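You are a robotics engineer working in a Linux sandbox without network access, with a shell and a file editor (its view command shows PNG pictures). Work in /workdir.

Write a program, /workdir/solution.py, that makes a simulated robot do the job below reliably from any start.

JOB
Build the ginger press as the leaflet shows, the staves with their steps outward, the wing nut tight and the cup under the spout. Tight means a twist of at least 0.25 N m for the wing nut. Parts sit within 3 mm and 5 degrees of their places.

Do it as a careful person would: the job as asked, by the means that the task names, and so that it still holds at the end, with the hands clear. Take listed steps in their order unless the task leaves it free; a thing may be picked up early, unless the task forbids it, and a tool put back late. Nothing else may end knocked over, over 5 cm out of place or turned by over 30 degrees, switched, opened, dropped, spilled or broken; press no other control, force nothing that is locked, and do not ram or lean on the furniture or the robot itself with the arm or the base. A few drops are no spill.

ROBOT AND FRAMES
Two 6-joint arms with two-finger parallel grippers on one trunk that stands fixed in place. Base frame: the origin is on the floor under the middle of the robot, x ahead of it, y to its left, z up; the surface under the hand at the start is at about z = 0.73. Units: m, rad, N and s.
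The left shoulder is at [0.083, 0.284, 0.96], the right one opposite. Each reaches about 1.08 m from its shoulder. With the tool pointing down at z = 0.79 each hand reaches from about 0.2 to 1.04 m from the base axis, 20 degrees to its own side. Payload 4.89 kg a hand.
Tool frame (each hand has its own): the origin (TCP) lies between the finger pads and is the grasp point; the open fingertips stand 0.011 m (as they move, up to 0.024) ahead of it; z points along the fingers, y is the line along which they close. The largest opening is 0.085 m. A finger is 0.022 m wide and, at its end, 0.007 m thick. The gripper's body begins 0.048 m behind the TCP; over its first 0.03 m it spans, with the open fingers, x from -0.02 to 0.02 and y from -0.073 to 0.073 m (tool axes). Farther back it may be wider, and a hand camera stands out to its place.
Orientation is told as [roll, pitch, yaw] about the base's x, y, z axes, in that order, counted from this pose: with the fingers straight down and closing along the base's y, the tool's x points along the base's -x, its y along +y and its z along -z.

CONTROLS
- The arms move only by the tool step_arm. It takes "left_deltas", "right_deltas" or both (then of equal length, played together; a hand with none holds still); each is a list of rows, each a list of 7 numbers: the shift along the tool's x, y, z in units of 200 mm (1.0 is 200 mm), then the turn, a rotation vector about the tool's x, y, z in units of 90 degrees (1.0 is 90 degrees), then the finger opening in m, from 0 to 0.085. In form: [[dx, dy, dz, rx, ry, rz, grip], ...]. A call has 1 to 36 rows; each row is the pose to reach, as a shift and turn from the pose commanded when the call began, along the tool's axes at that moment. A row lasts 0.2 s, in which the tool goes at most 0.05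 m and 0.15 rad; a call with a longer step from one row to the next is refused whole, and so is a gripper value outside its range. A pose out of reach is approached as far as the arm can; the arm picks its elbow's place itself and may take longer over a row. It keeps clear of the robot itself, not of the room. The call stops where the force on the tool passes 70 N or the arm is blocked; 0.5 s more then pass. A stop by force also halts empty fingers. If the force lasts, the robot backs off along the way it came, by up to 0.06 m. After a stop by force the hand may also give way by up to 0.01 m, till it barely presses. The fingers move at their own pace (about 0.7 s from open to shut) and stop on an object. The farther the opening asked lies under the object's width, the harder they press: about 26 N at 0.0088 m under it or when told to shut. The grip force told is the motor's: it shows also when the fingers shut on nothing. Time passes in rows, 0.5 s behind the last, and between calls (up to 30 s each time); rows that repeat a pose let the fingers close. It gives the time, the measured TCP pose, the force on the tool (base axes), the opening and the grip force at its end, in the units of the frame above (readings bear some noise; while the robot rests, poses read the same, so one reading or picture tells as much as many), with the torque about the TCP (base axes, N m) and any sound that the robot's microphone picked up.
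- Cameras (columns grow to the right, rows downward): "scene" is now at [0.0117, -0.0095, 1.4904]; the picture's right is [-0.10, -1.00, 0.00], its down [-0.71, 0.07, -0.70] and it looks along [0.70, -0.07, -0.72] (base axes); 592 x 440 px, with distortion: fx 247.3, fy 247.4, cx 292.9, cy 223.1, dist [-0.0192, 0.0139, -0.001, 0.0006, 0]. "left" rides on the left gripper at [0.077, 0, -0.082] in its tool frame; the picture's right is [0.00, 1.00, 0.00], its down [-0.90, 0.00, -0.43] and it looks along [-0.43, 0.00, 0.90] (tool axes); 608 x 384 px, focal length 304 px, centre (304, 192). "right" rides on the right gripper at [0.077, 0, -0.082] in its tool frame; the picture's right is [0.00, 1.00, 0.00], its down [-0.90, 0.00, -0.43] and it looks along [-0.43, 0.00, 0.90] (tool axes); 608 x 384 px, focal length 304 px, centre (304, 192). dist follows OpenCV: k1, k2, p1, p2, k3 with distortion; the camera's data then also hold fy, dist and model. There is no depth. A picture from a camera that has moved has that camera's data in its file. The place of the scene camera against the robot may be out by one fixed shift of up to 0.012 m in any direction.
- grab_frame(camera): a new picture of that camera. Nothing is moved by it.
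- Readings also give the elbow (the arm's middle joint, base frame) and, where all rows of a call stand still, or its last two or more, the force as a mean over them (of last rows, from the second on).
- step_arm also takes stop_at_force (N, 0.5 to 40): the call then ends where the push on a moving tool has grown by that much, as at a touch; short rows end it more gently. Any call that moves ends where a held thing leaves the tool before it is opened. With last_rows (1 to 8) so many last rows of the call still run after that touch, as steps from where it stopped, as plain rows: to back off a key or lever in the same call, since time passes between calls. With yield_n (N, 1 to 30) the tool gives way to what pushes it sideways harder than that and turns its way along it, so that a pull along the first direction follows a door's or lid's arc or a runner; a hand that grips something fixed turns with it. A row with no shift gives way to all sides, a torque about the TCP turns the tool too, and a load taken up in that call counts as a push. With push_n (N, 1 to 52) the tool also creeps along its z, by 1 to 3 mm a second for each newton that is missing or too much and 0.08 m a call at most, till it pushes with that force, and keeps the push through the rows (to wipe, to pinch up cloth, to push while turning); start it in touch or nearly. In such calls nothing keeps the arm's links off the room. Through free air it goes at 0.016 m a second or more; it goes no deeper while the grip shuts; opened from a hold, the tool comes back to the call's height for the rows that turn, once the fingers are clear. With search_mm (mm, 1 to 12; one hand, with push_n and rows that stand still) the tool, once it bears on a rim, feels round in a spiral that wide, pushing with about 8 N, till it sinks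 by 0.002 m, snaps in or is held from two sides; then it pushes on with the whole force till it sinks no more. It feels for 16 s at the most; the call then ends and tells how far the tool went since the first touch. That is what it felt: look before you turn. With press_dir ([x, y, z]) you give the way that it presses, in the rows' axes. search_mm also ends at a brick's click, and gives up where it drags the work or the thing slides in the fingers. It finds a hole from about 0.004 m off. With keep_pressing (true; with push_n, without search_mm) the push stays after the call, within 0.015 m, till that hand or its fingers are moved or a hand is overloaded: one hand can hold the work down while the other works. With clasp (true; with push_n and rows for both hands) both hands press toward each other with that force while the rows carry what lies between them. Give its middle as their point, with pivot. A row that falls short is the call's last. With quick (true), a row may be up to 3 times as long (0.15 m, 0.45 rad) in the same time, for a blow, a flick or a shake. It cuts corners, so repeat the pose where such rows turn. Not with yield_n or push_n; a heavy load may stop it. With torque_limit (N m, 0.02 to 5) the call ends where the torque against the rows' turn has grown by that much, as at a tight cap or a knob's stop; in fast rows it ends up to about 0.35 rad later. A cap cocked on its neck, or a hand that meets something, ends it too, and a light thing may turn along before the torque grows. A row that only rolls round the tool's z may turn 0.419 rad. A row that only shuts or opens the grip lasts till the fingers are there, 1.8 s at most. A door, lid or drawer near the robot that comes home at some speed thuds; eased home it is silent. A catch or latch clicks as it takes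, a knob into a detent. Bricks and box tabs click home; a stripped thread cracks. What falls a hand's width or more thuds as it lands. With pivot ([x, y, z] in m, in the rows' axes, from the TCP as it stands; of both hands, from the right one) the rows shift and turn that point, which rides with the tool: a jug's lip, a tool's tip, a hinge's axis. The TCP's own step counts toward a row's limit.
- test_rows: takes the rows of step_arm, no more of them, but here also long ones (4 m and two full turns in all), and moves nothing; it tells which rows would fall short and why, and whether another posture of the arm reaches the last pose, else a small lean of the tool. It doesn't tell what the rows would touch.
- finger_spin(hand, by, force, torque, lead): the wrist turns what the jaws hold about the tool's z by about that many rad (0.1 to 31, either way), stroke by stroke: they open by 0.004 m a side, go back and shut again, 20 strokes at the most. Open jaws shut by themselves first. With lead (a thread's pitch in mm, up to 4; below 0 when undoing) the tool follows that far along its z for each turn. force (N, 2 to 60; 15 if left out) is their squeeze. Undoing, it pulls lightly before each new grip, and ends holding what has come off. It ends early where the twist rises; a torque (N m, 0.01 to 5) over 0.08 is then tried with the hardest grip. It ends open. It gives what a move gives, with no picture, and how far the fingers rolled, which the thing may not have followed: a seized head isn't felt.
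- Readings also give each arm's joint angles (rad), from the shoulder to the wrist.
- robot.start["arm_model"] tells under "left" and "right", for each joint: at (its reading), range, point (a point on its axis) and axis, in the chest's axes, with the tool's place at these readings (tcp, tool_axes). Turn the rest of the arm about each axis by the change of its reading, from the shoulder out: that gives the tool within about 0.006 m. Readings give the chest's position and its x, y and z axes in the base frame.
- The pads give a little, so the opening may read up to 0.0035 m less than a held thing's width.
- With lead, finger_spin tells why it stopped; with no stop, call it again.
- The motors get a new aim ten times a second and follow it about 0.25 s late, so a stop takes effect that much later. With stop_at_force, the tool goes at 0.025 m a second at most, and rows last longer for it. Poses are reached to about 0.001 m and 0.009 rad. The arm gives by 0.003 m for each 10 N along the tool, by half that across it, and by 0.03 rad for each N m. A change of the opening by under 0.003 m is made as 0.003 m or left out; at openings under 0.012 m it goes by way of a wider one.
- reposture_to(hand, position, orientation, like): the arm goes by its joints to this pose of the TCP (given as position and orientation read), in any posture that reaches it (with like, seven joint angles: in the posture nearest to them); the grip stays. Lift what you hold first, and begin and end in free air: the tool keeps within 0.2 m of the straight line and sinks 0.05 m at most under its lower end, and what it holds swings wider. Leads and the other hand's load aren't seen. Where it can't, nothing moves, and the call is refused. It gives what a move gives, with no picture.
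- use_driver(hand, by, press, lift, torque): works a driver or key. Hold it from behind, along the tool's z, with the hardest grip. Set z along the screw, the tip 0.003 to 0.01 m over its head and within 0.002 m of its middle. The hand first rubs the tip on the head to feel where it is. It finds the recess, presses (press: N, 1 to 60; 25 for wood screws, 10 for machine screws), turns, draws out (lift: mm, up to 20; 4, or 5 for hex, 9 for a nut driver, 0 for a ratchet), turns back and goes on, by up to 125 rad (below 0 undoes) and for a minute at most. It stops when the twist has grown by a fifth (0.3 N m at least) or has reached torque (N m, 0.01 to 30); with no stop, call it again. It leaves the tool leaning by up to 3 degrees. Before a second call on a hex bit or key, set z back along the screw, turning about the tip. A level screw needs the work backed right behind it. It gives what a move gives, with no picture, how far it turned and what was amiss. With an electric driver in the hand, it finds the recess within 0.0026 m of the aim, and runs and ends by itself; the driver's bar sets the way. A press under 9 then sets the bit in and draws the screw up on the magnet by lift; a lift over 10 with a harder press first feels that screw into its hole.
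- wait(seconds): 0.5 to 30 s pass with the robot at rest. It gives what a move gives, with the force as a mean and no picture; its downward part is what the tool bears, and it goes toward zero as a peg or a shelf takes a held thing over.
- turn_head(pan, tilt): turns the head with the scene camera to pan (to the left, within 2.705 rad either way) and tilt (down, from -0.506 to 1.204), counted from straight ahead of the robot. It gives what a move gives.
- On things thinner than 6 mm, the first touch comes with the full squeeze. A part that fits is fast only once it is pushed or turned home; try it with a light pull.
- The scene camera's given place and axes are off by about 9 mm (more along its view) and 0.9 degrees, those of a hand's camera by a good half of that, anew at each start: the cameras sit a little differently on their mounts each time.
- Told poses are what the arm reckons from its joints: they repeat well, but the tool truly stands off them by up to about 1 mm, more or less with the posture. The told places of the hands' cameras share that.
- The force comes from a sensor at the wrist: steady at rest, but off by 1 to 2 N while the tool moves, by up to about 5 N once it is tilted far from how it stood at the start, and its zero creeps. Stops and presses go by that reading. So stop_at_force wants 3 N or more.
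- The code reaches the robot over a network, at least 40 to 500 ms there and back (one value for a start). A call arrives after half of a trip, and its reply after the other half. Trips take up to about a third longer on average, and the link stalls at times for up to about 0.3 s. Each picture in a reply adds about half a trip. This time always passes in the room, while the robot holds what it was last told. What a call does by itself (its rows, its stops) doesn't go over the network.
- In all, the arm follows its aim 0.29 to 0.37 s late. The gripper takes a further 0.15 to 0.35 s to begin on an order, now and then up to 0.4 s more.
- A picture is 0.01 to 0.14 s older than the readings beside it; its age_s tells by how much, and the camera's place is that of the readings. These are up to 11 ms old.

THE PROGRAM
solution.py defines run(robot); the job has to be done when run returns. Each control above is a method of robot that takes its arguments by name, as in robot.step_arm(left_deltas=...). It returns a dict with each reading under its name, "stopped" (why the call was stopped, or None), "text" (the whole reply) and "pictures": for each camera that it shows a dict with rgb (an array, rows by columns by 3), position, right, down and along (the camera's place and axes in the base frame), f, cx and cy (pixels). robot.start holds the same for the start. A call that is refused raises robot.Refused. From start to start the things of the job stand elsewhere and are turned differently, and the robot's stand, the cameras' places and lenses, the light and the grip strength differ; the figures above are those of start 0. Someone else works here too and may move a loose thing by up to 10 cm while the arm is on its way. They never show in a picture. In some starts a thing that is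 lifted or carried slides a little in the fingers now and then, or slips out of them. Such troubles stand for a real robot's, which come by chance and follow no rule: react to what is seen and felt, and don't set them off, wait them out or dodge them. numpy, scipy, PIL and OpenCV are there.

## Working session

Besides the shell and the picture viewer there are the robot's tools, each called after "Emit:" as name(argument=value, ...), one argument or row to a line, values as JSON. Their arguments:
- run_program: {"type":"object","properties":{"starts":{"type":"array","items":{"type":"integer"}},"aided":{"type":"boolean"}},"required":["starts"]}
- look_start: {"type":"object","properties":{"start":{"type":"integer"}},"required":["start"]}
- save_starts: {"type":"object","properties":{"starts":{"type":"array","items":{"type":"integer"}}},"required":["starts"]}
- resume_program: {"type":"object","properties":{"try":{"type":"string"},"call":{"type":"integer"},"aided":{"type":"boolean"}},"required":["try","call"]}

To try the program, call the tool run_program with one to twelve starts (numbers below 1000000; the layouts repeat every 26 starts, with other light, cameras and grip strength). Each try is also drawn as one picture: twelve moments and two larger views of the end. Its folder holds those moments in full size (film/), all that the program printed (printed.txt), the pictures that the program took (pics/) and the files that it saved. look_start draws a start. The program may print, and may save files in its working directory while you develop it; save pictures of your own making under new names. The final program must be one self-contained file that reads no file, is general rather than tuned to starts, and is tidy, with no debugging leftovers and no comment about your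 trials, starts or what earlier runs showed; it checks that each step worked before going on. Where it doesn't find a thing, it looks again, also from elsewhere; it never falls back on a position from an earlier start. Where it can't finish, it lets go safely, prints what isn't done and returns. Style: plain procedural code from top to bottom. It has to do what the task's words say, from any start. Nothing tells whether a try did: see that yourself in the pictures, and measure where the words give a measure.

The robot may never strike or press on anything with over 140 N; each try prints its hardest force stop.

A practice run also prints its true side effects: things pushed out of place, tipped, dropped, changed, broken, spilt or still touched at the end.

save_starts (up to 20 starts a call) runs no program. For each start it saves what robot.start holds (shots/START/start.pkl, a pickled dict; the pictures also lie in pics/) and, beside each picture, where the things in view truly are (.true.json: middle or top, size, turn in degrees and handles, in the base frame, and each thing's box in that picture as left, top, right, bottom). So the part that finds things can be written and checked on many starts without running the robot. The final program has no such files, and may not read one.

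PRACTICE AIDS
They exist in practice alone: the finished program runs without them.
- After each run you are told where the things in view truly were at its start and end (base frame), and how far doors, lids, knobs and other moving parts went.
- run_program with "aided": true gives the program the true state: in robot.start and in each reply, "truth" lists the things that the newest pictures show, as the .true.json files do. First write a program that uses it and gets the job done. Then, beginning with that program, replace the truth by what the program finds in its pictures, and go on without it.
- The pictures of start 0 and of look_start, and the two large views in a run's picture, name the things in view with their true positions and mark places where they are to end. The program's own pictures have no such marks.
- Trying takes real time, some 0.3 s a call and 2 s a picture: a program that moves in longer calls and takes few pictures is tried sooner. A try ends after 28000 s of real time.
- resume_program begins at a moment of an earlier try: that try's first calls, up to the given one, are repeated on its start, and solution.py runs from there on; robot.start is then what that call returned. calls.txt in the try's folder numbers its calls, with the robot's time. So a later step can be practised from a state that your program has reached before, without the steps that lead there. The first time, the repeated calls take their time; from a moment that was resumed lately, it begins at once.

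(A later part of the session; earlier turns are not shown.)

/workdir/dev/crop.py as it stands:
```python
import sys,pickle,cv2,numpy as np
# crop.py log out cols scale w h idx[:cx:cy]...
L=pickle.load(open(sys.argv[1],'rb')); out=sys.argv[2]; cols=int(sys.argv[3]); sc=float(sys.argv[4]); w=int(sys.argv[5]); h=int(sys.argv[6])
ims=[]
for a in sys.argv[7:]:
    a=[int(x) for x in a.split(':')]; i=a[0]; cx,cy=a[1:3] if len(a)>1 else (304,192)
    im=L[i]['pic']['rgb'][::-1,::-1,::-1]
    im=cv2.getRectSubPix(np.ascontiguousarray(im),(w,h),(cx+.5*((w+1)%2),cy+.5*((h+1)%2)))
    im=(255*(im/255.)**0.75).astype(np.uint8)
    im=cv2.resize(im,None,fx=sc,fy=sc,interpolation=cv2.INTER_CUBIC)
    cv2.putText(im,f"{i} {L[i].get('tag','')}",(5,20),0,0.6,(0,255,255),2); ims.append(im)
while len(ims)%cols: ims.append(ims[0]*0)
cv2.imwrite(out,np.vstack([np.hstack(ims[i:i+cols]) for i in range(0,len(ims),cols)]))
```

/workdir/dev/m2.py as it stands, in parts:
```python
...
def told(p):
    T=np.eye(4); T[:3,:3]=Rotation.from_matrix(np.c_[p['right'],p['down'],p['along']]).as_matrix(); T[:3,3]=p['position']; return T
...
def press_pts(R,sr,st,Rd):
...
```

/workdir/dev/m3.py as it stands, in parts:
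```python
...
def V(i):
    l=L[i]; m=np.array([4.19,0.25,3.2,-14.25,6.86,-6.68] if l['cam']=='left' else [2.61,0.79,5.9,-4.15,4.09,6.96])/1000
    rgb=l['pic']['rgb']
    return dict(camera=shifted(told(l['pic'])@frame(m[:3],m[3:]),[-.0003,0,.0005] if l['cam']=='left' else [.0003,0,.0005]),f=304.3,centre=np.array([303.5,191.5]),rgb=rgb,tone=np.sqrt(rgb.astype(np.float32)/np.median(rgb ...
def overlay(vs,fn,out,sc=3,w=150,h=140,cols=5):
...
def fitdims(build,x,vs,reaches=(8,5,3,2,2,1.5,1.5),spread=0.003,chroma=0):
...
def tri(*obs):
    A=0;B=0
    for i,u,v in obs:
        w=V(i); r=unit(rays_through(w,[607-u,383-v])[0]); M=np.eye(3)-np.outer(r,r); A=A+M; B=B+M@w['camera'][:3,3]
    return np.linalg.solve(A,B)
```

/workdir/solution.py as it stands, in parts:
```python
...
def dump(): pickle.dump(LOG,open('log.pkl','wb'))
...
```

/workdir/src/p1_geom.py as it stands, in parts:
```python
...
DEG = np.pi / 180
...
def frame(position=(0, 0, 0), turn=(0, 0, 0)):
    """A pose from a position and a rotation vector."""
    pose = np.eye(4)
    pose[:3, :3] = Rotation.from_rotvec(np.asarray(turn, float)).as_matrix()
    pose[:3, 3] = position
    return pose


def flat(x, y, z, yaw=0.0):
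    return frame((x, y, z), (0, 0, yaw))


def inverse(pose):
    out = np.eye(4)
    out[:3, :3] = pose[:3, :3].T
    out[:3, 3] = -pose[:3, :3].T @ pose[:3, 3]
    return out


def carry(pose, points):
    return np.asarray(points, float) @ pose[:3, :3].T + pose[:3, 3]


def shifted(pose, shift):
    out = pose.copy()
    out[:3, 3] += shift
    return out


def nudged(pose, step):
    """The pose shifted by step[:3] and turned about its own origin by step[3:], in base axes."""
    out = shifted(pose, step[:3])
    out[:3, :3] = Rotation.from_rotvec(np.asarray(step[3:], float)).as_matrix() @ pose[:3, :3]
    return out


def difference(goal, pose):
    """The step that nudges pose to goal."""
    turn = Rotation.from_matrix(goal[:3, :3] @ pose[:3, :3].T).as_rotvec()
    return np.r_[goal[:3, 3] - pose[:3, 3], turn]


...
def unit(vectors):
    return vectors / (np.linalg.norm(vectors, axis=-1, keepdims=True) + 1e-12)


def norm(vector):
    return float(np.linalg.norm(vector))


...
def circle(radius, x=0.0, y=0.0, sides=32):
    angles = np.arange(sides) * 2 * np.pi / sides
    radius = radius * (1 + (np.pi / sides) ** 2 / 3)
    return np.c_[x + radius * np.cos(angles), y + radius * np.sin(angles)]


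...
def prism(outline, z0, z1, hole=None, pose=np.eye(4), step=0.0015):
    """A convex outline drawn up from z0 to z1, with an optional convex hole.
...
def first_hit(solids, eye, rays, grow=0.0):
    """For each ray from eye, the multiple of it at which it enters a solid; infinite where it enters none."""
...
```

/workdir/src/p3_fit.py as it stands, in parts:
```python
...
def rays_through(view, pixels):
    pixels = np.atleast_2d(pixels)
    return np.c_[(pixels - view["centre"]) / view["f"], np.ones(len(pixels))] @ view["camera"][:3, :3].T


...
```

Emit:
run_program(
  starts=[10],
  aided=true,
)

```text
start 10: the program ran to its end; ended at 58 s after 53 calls; force stops 0; side effects: none; picture: runs/007_start10/film.png
truly, at the start (base frame, m): stave middle [0.68, 0.344, 0.774], turned -4.0 degrees; stave middle [0.677, 0.302, 0.774], turned -4.0 degrees; stave middle [0.674, 0.26, 0.774], turned -4.0 degrees; stave middle [0.671, 0.218, 0.774], turned -4.0 degrees; stave middle [0.668, 0.176, 0.774], turned -4.0 degrees; stave middle [0.735, 0.34, 0.774], turned -4.0 degrees; stave middle [0.732, 0.298, 0.774], turned -4.0 degrees; stave middle [0.729, 0.256, 0.774], turned -4.0 degrees; stave middle [0.726, 0.214, 0.774], turned -4.0 degrees; stave middle [0.723, 0.172, 0.774], turned -4.0 degrees; wide hoop middle [0.687, 0.054, 0.737], turned 175.0 degrees; narrow hoop middle [0.926, 0.196, 0.737], turned -62.0 degrees; puck of grated ginger middle [1.025, -0.245, 0.74], turned 105.0 degrees; puck of grated ginger middle [0.64, -0.177, 0.74], turned -6.0 degrees; pressing plate middle [0.972, -0.136, 0.744], turned -24.0 degrees; pressing block middle [0.753, -0.24, 0.738], turned 116.0 degrees
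truly, at the end (base frame, m): stave middle [0.68, 0.344, 0.774], turned -4.0 degrees; stave middle [0.677, 0.302, 0.774], turned -4.0 degrees; stave middle [0.674, 0.26, 0.774], turned -4.0 degrees; stave middle [0.671, 0.218, 0.774], turned -4.0 degrees; stave middle [0.668, 0.176, 0.774], turned -4.0 degrees; stave middle [0.735, 0.34, 0.774], turned -4.0 degrees; stave middle [0.732, 0.298, 0.774], turned -4.0 degrees; stave middle [0.729, 0.256, 0.774], turned -4.0 degrees; stave middle [0.726, 0.214, 0.774], turned -4.0 degrees; stave middle [0.723, 0.172, 0.774], turned -4.0 degrees; wide hoop middle [0.687, 0.054, 0.737], turned 175.0 degrees; narrow hoop middle [0.926, 0.196, 0.737], turned -62.0 degrees; puck of grated ginger middle [1.025, -0.245, 0.74], turned 105.0 degrees; puck of grated ginger middle [0.64, -0.177, 0.74], turned -6.0 degrees; pressing plate middle [0.972, -0.136, 0.744], turned -24.0 degrees; pressing block middle [0.753, -0.24, 0.738], turned 116.0 degrees
left goto [0.8  0.15 0.95] err [ 0.2  0.2 -0.3] [0.    0.002 0.   ] None []
```

```bash
cd /workdir; cat $(ls -d runs/*|tail -1)/out.txt | tr -d ',' | sed 's/\.0\b//g'
```

```text
[0.25 0 0 0 0 0] meas [0.1 0.1 -0.3 0 -2 0]
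[0.5 0 0 0 0 0] meas [0.1 0.1 -0.2 0 -2 0]
[0.75 0 0 0 0 0] meas [1.2 -0.1 -0.2 0 -2 0]
[1 0 0 0 0 0] meas [1.3 -0.1 -0.3 0 -2 0]
[1.25 0 0 0 0 0] meas [1.3 -0.1 -0.2 0 -2 0]
[1.5 0 0 0 0 0] meas [1.3 -0.1 -0.2 0 -2 0]
[1.75 0 0 0 0 0] meas [1.3 -0.1 -0.2 0 -2 0]
[2 0 0 0 0 0] meas [2 0 -0.3 0 -2 0]
[2.25 0 0 0 0 0] meas [2 0.1 -0.4 0 -2 0]
[2.5 0 0 0 0 0] meas [2 0.1 -0.3 0 -2 0]
[2.75 0 0 0 0 0] meas [2 0.1 -0.3 0 -2 0]
[3 0 0 0 0 0] meas [2 0.1 -0.3 0 -2 0]
[3.25 0 0 0 0 0] meas [3.1 0.1 -0.2 0 -2 0]
[3.5 0 0 0 0 0] meas [3.1 0.1 -0.3 0 -2 0]
[3.25 0 0 0 0 0] meas [3.1 0.1 -0.3 0 -2 0]
[3 0 0 0 0 0] meas [3.1 0.1 -0.3 0 -2 0]
[2.75 0 0 0 0 0] meas [2.1 0 -0.2 0 -2 0]
[2.5 0 0 0 0 0] meas [2.2 0 -0.3 0 -2 0]
[2.25 0 0 0 0 0] meas [2.2 0 -0.3 0 -2 0]
[2 0 0 0 0 0] meas [2.2 0 -0.3 0 -2 0]
[1.75 0 0 0 0 0] meas [2.2 0 -0.3 0 -2 0]
[1.5 0 0 0 0 0] meas [1 -0.1 -0.2 0 -2 0]
[1.5 0 1.5 0 0 0] meas [1.2 0.2 0.9 0 -2 0]
[1.5 0 3 0 0 0] meas [1 0.1 3 0 -2 0]
[1.5 0 4.5 0 0 0] meas [1.1 0 4 0 -2 0]
[1.5 0 6 0 0 0] meas [1.1 0.1 6 0 -2 0]
[1.5 0 7.5 0 0 0] meas [1.2 0.2 7.1 0 -2 0]
[1.5 0 9 0 0 0] meas [1 0.2 8.8 0 -2 0]
[1.5 0 10.5 0 0 0] meas [1.2 0.3 10 0 -2 0]
[1.5 0 12 0 0 0] meas [1.1 0.3 11.9 0 -2 0]
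[1.5 0 2 0 0 0] meas [1 0.1 1.8 0 -2 0]
[1.5 0 12 0 0 0] meas [1.3 0.2 11.5 0 -2 0]
[1.5 0 2 0 0 0] meas [1.3 0.2 2.1 0 -2 0]
[1.5 0 12 0 0 0] meas [1.2 0.3 11.3 0 -2 0]
[1.5 0 2 0 0 0] meas [1.2 0 1.8 0 -2 0]
[1.5 0 12 0 0 0] meas [1.5 0.2 11.8 0 -2 0]
[1.5 0 2 0 0 0] meas [1.2 0.5 1.5 0 -2 0]
[1.7 0 12 0 0 0] meas [1.3 0.4 11.5 0 -2 0]
[1.7 0 2 0 0 0] meas [1.6 -0.5 1.8 0 -2 0]
[1.9 0 12 0 0 0] meas [1.6 -0.6 11.8 0 0 0]
[1.9 0 2 0 0 0] meas [1.8 -0.5 1.9 0 -2 0]
[2.1 0 12 0 0 0] meas [1.8 -0.4 11.8 0 -2 0]
[2.1 0 12 3 0 0] meas [1.8 -0.4 11.7 0 -2 0]
[2.1 0 12 6 0 0] meas [1.7 -0.4 11.7 9 -2 0]
[2.1 0 12 9 0 0] meas [1.7 -0.3 11.7 9 -2 0]
[2.1 0 12 12 0 0] meas [1.7 -0.3 11.7 9 -2 0]
[2.1 0 12 15 0 0] meas [1.7 -0.2 11.7 18 -2 0]
[2.1 0 12 18 0 0] meas [1.7 -0.2 11.7 18 -2 0]
[2.1 0 12 21 0 0] meas [1.7 -0.2 11.7 18 -2 0]
[2.1 0 12 24 0 0] meas [1.7 -0.2 11.7 26 -2 0]
[2.1 0 12 27 0 0] meas [1.7 -0.1 11.7 26 -2 0]
[2.1 0 12 30 0 0] meas [1.7 -0.1 11.7 26 -2 0]
```

```bash
cd /workdir
cat > dev/m8.py <<'E'
exec(open('/workdir/dev/m7.py').read().split("if __name__")[0])
# nut frame: z along bore (0 at foot), x along wings
def nut(x):
    W=np.array([[x[8]-.002,x[9]],[x[10],x[11]],[x[12],x[13]],[x[14],x[15]],[x[8]-.002,x[16]]])
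    A=frame(turn=(np.pi/2,0,0))
    return [prism(circle(x[8]),0,x[7],circle(x[6])),prism(W,-x[17],x[17],pose=A),prism(W*[-1,1],-x[17],x[17],pose=A)],flat(x[0],x[1],x[2],x[3]*10)@frame(turn=(x[5]*10,0,0))@frame(turn=(np.pi/2,0,0))@flat(0,0,-.009,x[4]*10)
c=tri((56,304+(1297-1080)/2.4-75,192+(472-336)/2.4-70),(57,304+(1668-1440)/2.4-75,192+(487-336)/2.4-70),(58,304+180/2.4-75,192+(815-672)/2.4-70),(59,304+(563-360)/2.4-75,192+(893-672)/2.4-70)); print(c)
vs=[V(i) for i in range(56,60)]
best=[]
dims=[.006,.018,.012,.004,.026,.012,.032,.026,.024,.03,.018,.003]
for yaw in range(0,360,15):
  for roll in (-.3,0,.3):
    x=np.r_[c,yaw*DEG/10,roll/10,0,dims]; m,p=nut(x); s=0
    for v in vs:
        a=v['rgb'].astype(float); red=(a[...,0]>1.8*a[...,1])[100:290,200:400:1][::3,::3]
        g=np.stack(np.meshgrid(np.arange(200,400,3),np.arange(100,290,3)),-1).reshape(-1,2)
        h=np.isfinite(first_hit(m,carry(inverse(p),v['camera'][:3,3]),rays_through(v,g)@p[:3,:3])); s+=(h&red.ravel()).sum()/(h|red.ravel()).sum()
    best.append((s,yaw,roll))
s,yaw,roll=max(best); print(s,yaw,roll)
x=fitdims(nut,np.r_[c,yaw*DEG/10,roll/10,0,dims],vs,reaches=(10,8,6,5,4,3,2,2,1.5,1.5),chroma=4,spread=.005)
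overlay(vs,nut(x),'/workdir/view/a.png',sc=3,w=130,h=130,cols=4)
E
python3 dev/m8.py
cat > dev/m9.py <<'E'
exec(open('/workdir/dev/m2.py').read().split("if __name__")[0])
import json
P,T=press_pts(0.038,0.0058,0.00855,0.0506)
for s in range(26):
    d=pickle.load(open(f'/workdir/shots/{s}/start.pkl','rb')); p=d['pictures']['scene']; C=told(p)
    K=np.array([[p['f'],0,p['cx']-.5],[0,p['fy'],p['cy']-.5],[0,0,1]])
    def pr(Q): return cv2.projectPoints(carry(inverse(C),Q),np.zeros(3),np.zeros(3),K,p['dist'])[0][:,0]
    def hit(uv,z):
        r=np.c_[cv2.undistortPoints(np.array(uv,float).reshape(-1,1,2),K,p['dist'])[:,0],np.ones(len(uv))]@C[:3,:3].T; return C[:3,3]+r*((z-C[2,3])/r[:,2])[:,None]
    a=p['rgb'].astype(np.float32); a/=np.median(a[150:300,150:400].reshape(-1,3),0)
    red=np.clip((a[...,0]-np.maximum(a[...,1],a[...,2]))/(a.max(2)+.1)*2-.3,0,1)
    xs=np.arange(.6,1.05,.002); ys=np.arange(-.3,.3,.002); G=np.stack(np.meshgrid(xs,ys,indexing='ij'),-1).reshape(-1,2)
    u=pr(np.c_[G,np.full(len(G),.81)]).reshape(len(xs),len(ys),2).astype(np.float32); top=cv2.remap(red,u[...,0],u[...,1],1)
    r=np.hypot(*np.mgrid[-35:36,-35:36])*.002; k=((r>.053)&(r<.065))/((r>.053)&(r<.065)).sum()-(r<.048)/(r<.048).sum()
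    sc=cv2.filter2D(top,-1,k); i,j=np.unravel_index(sc.argmax(),sc.shape); c=np.array([xs[i],ys[j]])
    # scene bias from the pucks and plate
    e=[]
    for t in json.load(open(f'/workdir/shots/{s}/pics/000_scene.true.json'))['things']:
        if t['name'].startswith('puck'):
            uv=pr([t['centre']])[0]; x0,y0=np.round(uv).astype(int)-14; w=a[y0:y0+29,x0:x0+29]; m=((w[...,1]-w[...,2])/(w.max(2)+.1)>.2)
            if m.sum()>30: e.append(hit([np.argwhere(m).mean(0)[::-1]+[x0,y0]],.74)[0,:2]-t['centre'][:2])
    c=c-np.mean(e,0)*.9
    print(s,c.round(3),'L %.3f R %.3f'%(np.hypot(c[0]-.06,c[1]-.42),np.hypot(c[0]-.06,c[1]+.42)),round(sc.max(),2),end=' | ' if s%2==0 else '\n')
E
python3 dev/m9.py
```

```text
[ 1.02791495 -0.32839744  0.74320196]
3.2334456214059166 210 0
med 0.21 [1029.09, -329.35, 742.0, 363.9, -0.26, 0.03, 7.15, 19.7, 12.15, 2.91, 28.75, 12.08, 28.43, 28.8, 19.14, 29.65, 18.73, 3.48]
0 [0.83  0.047] L 0.856 R 0.901 0.69 | 1 [ 0.868 -0.057] L 0.939 R 0.886 0.67
2 [ 0.829 -0.061] L 0.907 R 0.849 0.64 | 3 [ 0.878 -0.015] L 0.926 R 0.912 0.59
4 [ 0.815 -0.063] L 0.896 R 0.835 0.64 | 5 [ 0.828 -0.052] L 0.901 R 0.851 0.67
6 [ 0.875 -0.067] L 0.949 R 0.888 0.63 | 7 [0.802 0.086] L 0.814 R 0.898 0.62
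8 [0.833 0.081] L 0.844 R 0.922 0.62 | 9 [ 0.825 -0.005] L 0.876 R 0.871 0.72
10 [ 0.82  -0.008] L 0.872 R 0.865 0.66 | 11 [0.841 0.042] L 0.867 R 0.908 0.66
12 [ 0.83  -0.007] L 0.880 R 0.874 0.68 | 13 [ 0.869 -0.057] L 0.939 R 0.887 0.61
14 [ 0.877 -0.061] L 0.948 R 0.892 0.67 | 15 [ 0.828 -0.111] L 0.934 R 0.828 0.7
16 [0.874 0.046] L 0.896 R 0.938 0.62 | 17 [ 0.823 -0.012] L 0.877 R 0.866 0.63
18 [0.85  0.098] L 0.853 R 0.945 0.64 | 19 [ 0.822 -0.011] L 0.875 R 0.865 0.65
20 [ 0.922 -0.015] L 0.965 R 0.952 0.61 | 21 [ 0.832 -0.068] L 0.913 R 0.849 0.69
22 [ 0.869 -0.061] L 0.941 R 0.885 0.62 | 23 [0.826 0.04 ] L 0.855 R 0.894 0.62
24 [ 0.857 -0.046] L 0.923 R 0.880 0.64 | 25 [ 0.877 -0.056] L 0.946 R 0.895 0.6
```

View /workdir/view/a.png

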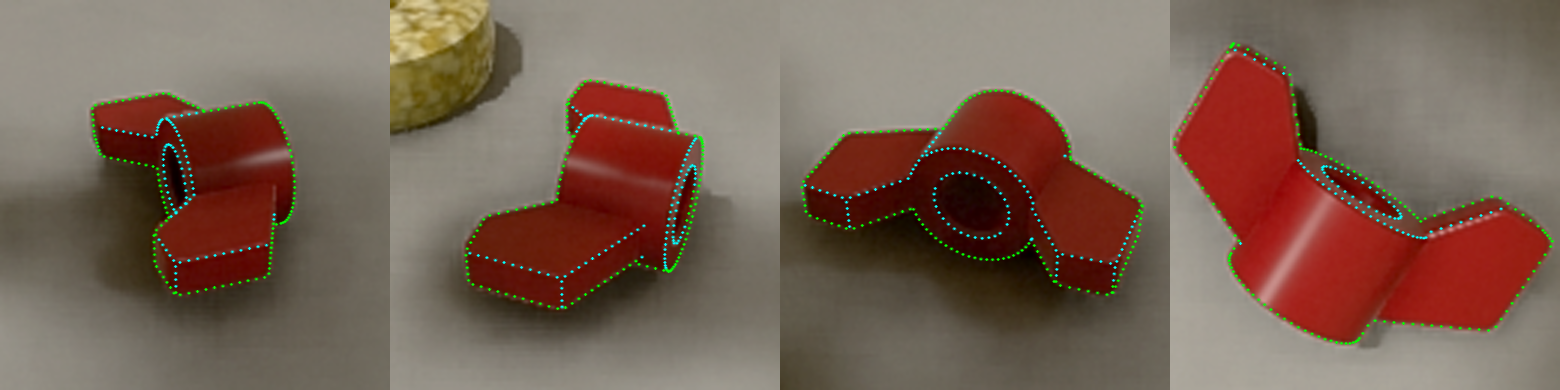

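```bash
cd /workdir
cat > src/p4_move.py <<'E'

# ---------------------------------------------------------------- moving

def note(job, reply):
    """Takes the readings of a reply over."""
    job["reply"] = reply
    for hand in HANDS:
        pose = frame(reply[hand + "_position"])
        pose[:3, :3] = Rotation.from_euler("xyz", reply[hand + "_orientation"]).as_matrix() @ POINTING_DOWN
        job["tool"][hand] = pose
        job["width"][hand] = reply[hand + "_grip_width"]
        lag = difference(pose, job["aim"].get(hand, pose))
        if hand not in job["aim"] or norm(lag[:3]) > 0.0025 or norm(lag[3:]) > 0.02:
            job["aim"][hand] = pose
    return reply


def play(job, hand, poses, **options):
    """Sends the poses as rows, in as few calls as it may. Returns why the arm stopped early, if it did."""
    poses = list(poses)
    while poses:
        start, rows = inverse(job["aim"][hand]), []
        for pose in poses[:36]:
            step = difference(start @ pose, np.eye(4))
            if rows and norm(step[3:]) > 2.7:
                break
            rows.append([*(step[:3] / 0.2), *(step[3:] / (np.pi / 2)), job["grip"][hand]])
        job["aim"][hand] = poses[len(rows) - 1]
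        poses = poses[len(rows):]
        reply = note(job, job["robot"].step_arm(**{hand + "_deltas": rows}, **options))
        if reply["stopped"]:
            job["aim"][hand] = job["tool"][hand]
            return reply["stopped"]
    return None


def move(job, hand, goal, stride=0.02, swing=0.08, **options):
    """A straight move, at most stride metres and swing radians a row."""
    return play(job, hand, between(hand, job["aim"][hand], goal, stride, swing), **options)


def set_grip(job, hand, opening):
    job["grip"][hand] = float(np.clip(opening, 0, FULL_OPENING))
    play(job, hand, [job["aim"][hand]] * 2)
    for _ in range(3):
        before = job["width"][hand]
        note(job, job["robot"].wait(seconds=0.5))
        if abs(job["width"][hand] - before) < 0.0004:
            break
    return job["width"][hand]


def force_on(job, hand):
    return np.array(note(job, job["robot"].wait(seconds=0.5))[hand + "_mean force"])
E
cat > src/p2a_arm.py <<'E'

# ---------------------------------------------------------------- the robot

HANDS = {"left": 1, "right": -1}
POINTING_DOWN = np.diag([-1.0, 1.0, -1.0])
FULL_OPENING = 0.085
UPPER_ARM, FOREARM, WRIST_LINK, WRIST_OFFSET, HAND_LENGTH = 0.425, 0.392, 0.1, 0.134, 0.242
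ROLL_LIMIT = 2.98
CAMERA_AT = np.array([0.077, 0.0, -0.082])
CAMERA_ALONG = np.array([-0.4313, 0.0, 0.9022])


def shoulder(hand):
    return np.array([0.06, 0.42 * HANDS[hand], 0.96])


def posture(hand, pose):
    """The arm at a tool pose: spare reach, heading of its plane, the wrist's roll and the axes that the roll starts from."""
    axis = pose[:3, 2]
    wrist = pose[:3, 3] - HAND_LENGTH * axis - shoulder(hand)
    heading = np.arctan2(wrist[1], wrist[0]) + HANDS[hand] * np.arcsin(min(1, WRIST_OFFSET / norm(wrist[:2])))
    cos, sin = np.cos(heading), np.sin(heading)
    link = np.array([-axis[2] * cos, -axis[2] * sin, axis[0] * cos + axis[1] * sin])
    link /= norm(link)
    side = link[[1, 2, 0]] * axis[[2, 0, 1]] - link[[2, 0, 1]] * axis[[1, 2, 0]]
    end = wrist - WRIST_LINK * link
    span = np.array([end[0] * cos + end[1] * sin, end[2]])
    return dict(spare=UPPER_ARM + FOREARM - norm(span), heading=heading, span=span, link=link, side=side,
                roll=np.arctan2(-pose[:3, 0] @ side, -pose[:3, 0] @ link))


def reachable(hand, pose, spare=0.004):
    arm = posture(hand, pose)
    return spare < arm["spare"] < 0.55 and abs(arm["roll"]) < ROLL_LIMIT


def leaning(position, yaw, lean=0.0):
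    """A tool pose turned by yaw, its fingers pointing lean away from straight down and from the camera's side."""
    pose = flat(*position, yaw) @ frame(turn=(0, -lean, 0))
    pose[:3, :3] = pose[:3, :3] @ POINTING_DOWN
    return pose


def between(hand, start, goal, stride, swing):
    """Poses from start to goal on a straight line, with the wrist rolling the way that its joint allows."""
    rolls = [posture(hand, pose)["roll"] for pose in (start, goal)]
    step = difference(goal, start)
    if abs(rolls[1] - rolls[0]) < 1.0:
        count = int(max(norm(step[:3]) / stride, norm(step[3:]) / swing)) + 1
        return [nudged(start, step * k / count) for k in range(1, count + 1)]
    count = int(max(norm(step[:3]) / stride, (abs(rolls[1] - rolls[0]) + 2 * norm(step[:3])
                                              + 2 * norm(goal[:3, 2] - start[:3, 2])) / swing)) + 1
    poses = []
    for share in np.arange(1, count + 1) / count:
        pose = shifted(start, step[:3] * share)
        pose[:3, 2] = unit(start[:3, 2] * (1 - share) + goal[:3, 2] * share)
        arm, roll = posture(hand, pose), rolls[0] + (rolls[1] - rolls[0]) * share
        pose[:3, 0] = -np.cos(roll) * arm["link"] - np.sin(roll) * arm["side"]
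        pose[:3, 1] = np.cross(pose[:3, 2], pose[:3, 0])
        poses.append(pose)
    return poses


def fingertip(width):
    """How far the fingertips stand ahead of the TCP at this opening."""
    return np.sqrt(0.0571 ** 2 - (width / 2 - 0.0055) ** 2) - 0.0325
E
cat > dev/exp_common.py <<'E'
import pickle
LOG=[]
def snap(job,cam,tag=''):
    r=job['robot'].grab_frame(camera=cam)
    LOG.append(dict(tag=tag,cam=cam,pic=r['pictures'][cam],state={k:v for k,v in job['reply'].items() if k not in('pictures','text','truth')},truth=r.get('truth')))
    pickle.dump(LOG,open('log.pkl','wb'))
    return r
def say(*a):
    with open('out.txt','a') as f: print(*[np.round(x,4).tolist() if isinstance(x,(np.ndarray,float)) else x for x in a],file=f)
def start(robot):
    job=dict(robot=robot,tool={},width={},aim={},grip={})
    note(job,robot.start); job['grip']=dict(job['width'])
    for h in HANDS: job['grip'][h]=min(0.085,job['grip'][h])
    return job
def tipat(p,yaw,lean,w):
    T=leaning(p,yaw*DEG,lean*DEG); return shifted(T,-T[:3,2]*fingertip(w))
def lookat(p,yaw,lean,d):
    T=leaning(p,yaw*DEG,lean*DEG); return shifted(T,-T[:3,:3]@(CAMERA_AT+CAMERA_ALONG*d))
def fast(job,h,T):
    if not reachable(h,T): say('unreachable',h,T[:3,3],posture(h,T)['spare'],posture(h,T)['roll'])
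    s=move(job,h,T,0.035,0.13)
    if s: say('STOP',s)
E
cat src/p1_geom.py src/p2a_arm.py src/p4_move.py dev/exp_common.py > solution.py; cat >> solution.py <<'E'
def run(robot):
    job=start(robot); h='left'
    C=np.array([0.8298,-0.0043,0.81])
    fast(job,'right',lookat([0.80,0.0,0.83],60,25,0.26))
    # stave 4 (near row, right end): tangential grip, upright tool
    S=flat(0.668,0.176,0.735,-4*DEG)
    G=inverse(S)@tipat(carry(S,[-0.002,0,0.078-0.014]),-4,0,0.0165)
    job['grip'][h]=0.028
    fast(job,h,shifted(S@G,[0,0,0.06])); move(job,h,S@G,0.01); snap(job,h,'open')
    say('width',set_grip(job,h,0.0)); snap(job,h,'shut')
    move(job,h,shifted(S@G,[0,0,0.085]),0.01); snap(job,h,'lifted')
    slot=flat(*C)@flat(0,0,0,108*DEG)@flat(0.038,0,0)
    slot=flat(*C)@flat(0,0,0,144*DEG)@flat(0.038,0,0)
    fast(job,h,shifted(slot@G,[-0.05,0.05,0.02])); move(job,h,shifted(slot@G,[0,0,0.004]),0.01)
    snap(job,h,'hover'); snap(job,'right','hover')
    for dx,dy in ((0,0),(1,0),(-1,0),(2,0),(-2,0),(0,1),(0,-1),(0,2),(0,-2),(3,0),(-3,0),(0,3),(0,-3)):
        T=slot@flat(dx/1000,dy/1000,0)
        move(job,h,shifted(T@G,[0,0,0.004]),0.004); f0=force_on(job,h)
        a=inverse(slot)@job['tool'][h]@inverse(G)
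        s=move(job,h,shifted(T@G,[0,0,-0.018]),0.001,stop_at_force=4)
        b=inverse(slot)@job['tool'][h]@inverse(G); f=force_on(job,h)-f0
        say((dx,dy),'start',(a[:3,3]*1000).round(1),'end',(b[:3,3]*1000).round(1),f.round(1),s,job['width'][h])
        if (dx,dy)==(0,0): say(job['reply']['text'][:0]); snap(job,h,'in'); snap(job,'right','in')
        move(job,h,shifted(T@G,[0,0,0.004]),0.004)
    snap(job,h,'after'); snap(job,'right','after')
    move(job,h,shifted(slot@G,[0,0,0.004]),0.004); s=move(job,h,shifted(slot@G,[0,0,-0.005]),0.001,stop_at_force=4)
    set_grip(job,h,0.024); move(job,h,shifted(job['aim'][h],[0,0,0.04]),0.005); r=snap(job,h,'released'); say(r['truth'][4]); snap(job,'right','released')
    # a second stave, shown to the right camera
    S=flat(0.671,0.218,0.735,-4*DEG)
    G=inverse(S)@tipat(carry(S,[-0.0022,0,0.078-0.012]),86,0,0.0066)
    job['grip'][h]=0.022
    fast(job,h,shifted(job['aim'][h],[-0.1,0.1,0.03]))
    fast(job,h,shifted(S@G,[0,0,0.06])); move(job,h,S@G,0.01)
    say('width',set_grip(job,h,0.0)); move(job,h,shifted(S@G,[0,0,0.085]),0.01); snap(job,h,'lifted')
    fast(job,'right',lookat([0.62,-0.02,0.93],90,55,0.19))
    fast(job,h,flat(0.62,-0.02,0.92)@G)
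    fast(job,'right',lookat([0.62,-0.02,0.93],70,62,0.15)); snap(job,'right','show')
E
```

```text
(no output)
```

Emit:
run_program(
  starts=[10],
  aided=true,
)

```text
start 10: the program ran to its end; ended at 151 s after 100 calls; force stops 0; side effects: press stave3 is still touched; picture: runs/008_start10/film.png
truly, at the start (base frame, m): stave middle [0.68, 0.344, 0.774], turned -4.0 degrees; stave middle [0.677, 0.302, 0.774], turned -4.0 degrees; stave middle [0.674, 0.26, 0.774], turned -4.0 degrees; stave middle [0.671, 0.218, 0.774], turned -4.0 degrees; stave middle [0.668, 0.176, 0.774], turned -4.0 degrees; stave middle [0.735, 0.34, 0.774], turned -4.0 degrees; stave middle [0.732, 0.298, 0.774], turned -4.0 degrees; stave middle [0.729, 0.256, 0.774], turned -4.0 degrees; stave middle [0.726, 0.214, 0.774], turned -4.0 degrees; stave middle [0.723, 0.172, 0.774], turned -4.0 degrees; wide hoop middle [0.687, 0.054, 0.737], turned 175.0 degrees; narrow hoop middle [0.926, 0.196, 0.737], turned -62.0 degrees; puck of grated ginger middle [1.025, -0.245, 0.74], turned 105.0 degrees; puck of grated ginger middle [0.64, -0.177, 0.74], turned -6.0 degrees; pressing plate middle [0.972, -0.136, 0.744], turned -24.0 degrees; pressing block middle [0.753, -0.24, 0.738], turned 116.0 degrees
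truly, at the end (base frame, m): stave middle [0.68, 0.344, 0.774], turned -4.0 degrees; stave middle [0.677, 0.302, 0.774], turned -4.0 degrees; stave middle [0.674, 0.26, 0.774], turned -4.0 degrees; stave middle [0.621, -0.02, 0.959], turned 0.0 degrees; stave middle [0.8, 0.017, 0.835], turned 144.0 degrees; stave middle [0.735, 0.34, 0.774], turned -4.0 degrees; stave middle [0.732, 0.298, 0.774], turned -4.0 degrees; stave middle [0.729, 0.256, 0.774], turned -4.0 degrees; stave middle [0.726, 0.214, 0.774], turned -4.0 degrees; stave middle [0.723, 0.172, 0.774], turned -4.0 degrees; wide hoop middle [0.687, 0.054, 0.737], turned 175.0 degrees; narrow hoop middle [0.926, 0.196, 0.737], turned -62.0 degrees; puck of grated ginger middle [1.025, -0.245, 0.74], turned 105.0 degrees; puck of grated ginger middle [0.64, -0.177, 0.74], turned -6.0 degrees; pressing plate middle [0.972, -0.136, 0.744], turned -24.0 degrees; pressing block middle [0.753, -0.24, 0.738], turned 116.0 degrees
```

```bash
cd /workdir; R=$(ls -d runs/*|tail -1); cat $R/out.txt; python3 dev/crop.py $R/log.pkl view/a.png 4 1.7 260 260 1:304:160 2:304:160 3:304:160 4 6 10 11:304:160 12:304:160
```

```text
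width 0.0163
(0, 0) start [-0.2, 0.1, 3.9] end [-0.1, -0.2, -13.6] [0.3, 0.3, 0.4] stopped in row 23 (left hand): the force on the tool changed by as much as was asked; the commanded pose now lies on the row's line, as far along as the tool got 0.0163

(1, 0) start [0.3, 0.4, 3.6] end [0.4, 0.4, -13.7] [0.1, 0.2, 0.7] stopped in row 23 (left hand): the force on the tool changed by as much as was asked; the commanded pose now lies on the row's line, as far along as the tool got 0.0163
(-1, 0) start [-0.8, -0.1, 4.0] end [0.1, -0.1, -2.3] [0.4, -0.9, 1.1] stopped in row 10 (left hand): the force on the tool changed by as much as was asked; the commanded pose now lies on the row's line, as far along as the tool got 0.0163
(2, 0) start [1.0, -0.5, 4.1] end [1.0, -0.2, -1.9] [0.1, -0.6, 0.4] stopped in row 11 (left hand): the force on the tool changed by as much as was asked; the commanded pose now lies on the row's line, as far along as the tool got 0.0163
(-2, 0) start [-1.9, 0.3, 3.9] end [-0.9, 0.0, -1.3] [0.1, 0.4, -0.4] stopped in row 9 (left hand): the force on the tool changed by as much as was asked; the commanded pose now lies on the row's line, as far along as the tool got 0.0163
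(0, 1) start [-0.3, 0.6, 4.4] end [-0.1, 0.5, -2.1] [-0.9, 0.1, -0.1] stopped in row 11 (left hand): the force on the tool changed by as much as was asked; the commanded pose now lies on the row's line, as far along as the tool got 0.0163
(0, -1) start [-0.6, -0.2, 4.1] end [-0.5, -0.3, -1.8] [0.3, 0.1, 0.5] stopped in row 11 (left hand): the force on the tool changed by as much as was asked; the commanded pose now lies on the row's line, as far along as the tool got 0.0163
(0, 2) start [-0.2, 2.1, 3.7] end [-0.3, 1.0, -2.1] [0.2, 0.1, 1.2] stopped in row 10 (left hand): the force on the tool changed by as much as was asked; the commanded pose now lies on the row's line, as far along as the tool got 0.0163
(0, -2) start [0.4, -1.5, 4.6] end [0.3, -0.5, -1.5] [-0.0, -1.2, -0.1] stopped in row 11 (left hand): the force on the tool changed by as much as was asked; the commanded pose now lies on the row's line, as far along as the tool got 0.0163
(3, 0) start [2.8, -0.1, 3.8] end [2.4, -0.5, -0.8] [-0.2, 0.2, 0.5] stopped in row 9 (left hand): the force on the tool changed by as much as was asked; the commanded pose now lies on the row's line, as far along as the tool got 0.0163
(-3, 0) start [-2.3, 0.0, 4.0] end [-2.5, -0.1, 0.1] [-0.3, -0.5, 0.1] stopped in row 9 (left hand): the force on the tool changed by as much as was asked; the commanded pose now lies on the row's line, as far along as the tool got 0.0163
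(0, 3) start [0.6, 3.1, 4.0] end [0.6, 2.2, -0.8] [0.3, 0.3, 0.7] stopped in row 9 (left hand): the force on the tool changed by as much as was asked; the commanded pose now lies on the row's line, as far along as the tool got 0.0163
(0, -3) start [0.0, -2.0, 3.6] end [0.3, -1.1, -0.7] [-0.8, -0.5, 1.0] stopped in row 9 (left hand): the force on the tool changed by as much as was asked; the commanded pose now lies on the row's line, as far along as the tool got 0.0163
{'name': 'stave', 'centre': [0.8, 0.017, 0.835], 'size': [0.011, 0.016, 0.078], 'yaw': 144.0, 'tilt': 0, 'foot_top_z': [0.796, 0.874]}
width 0.0065
```

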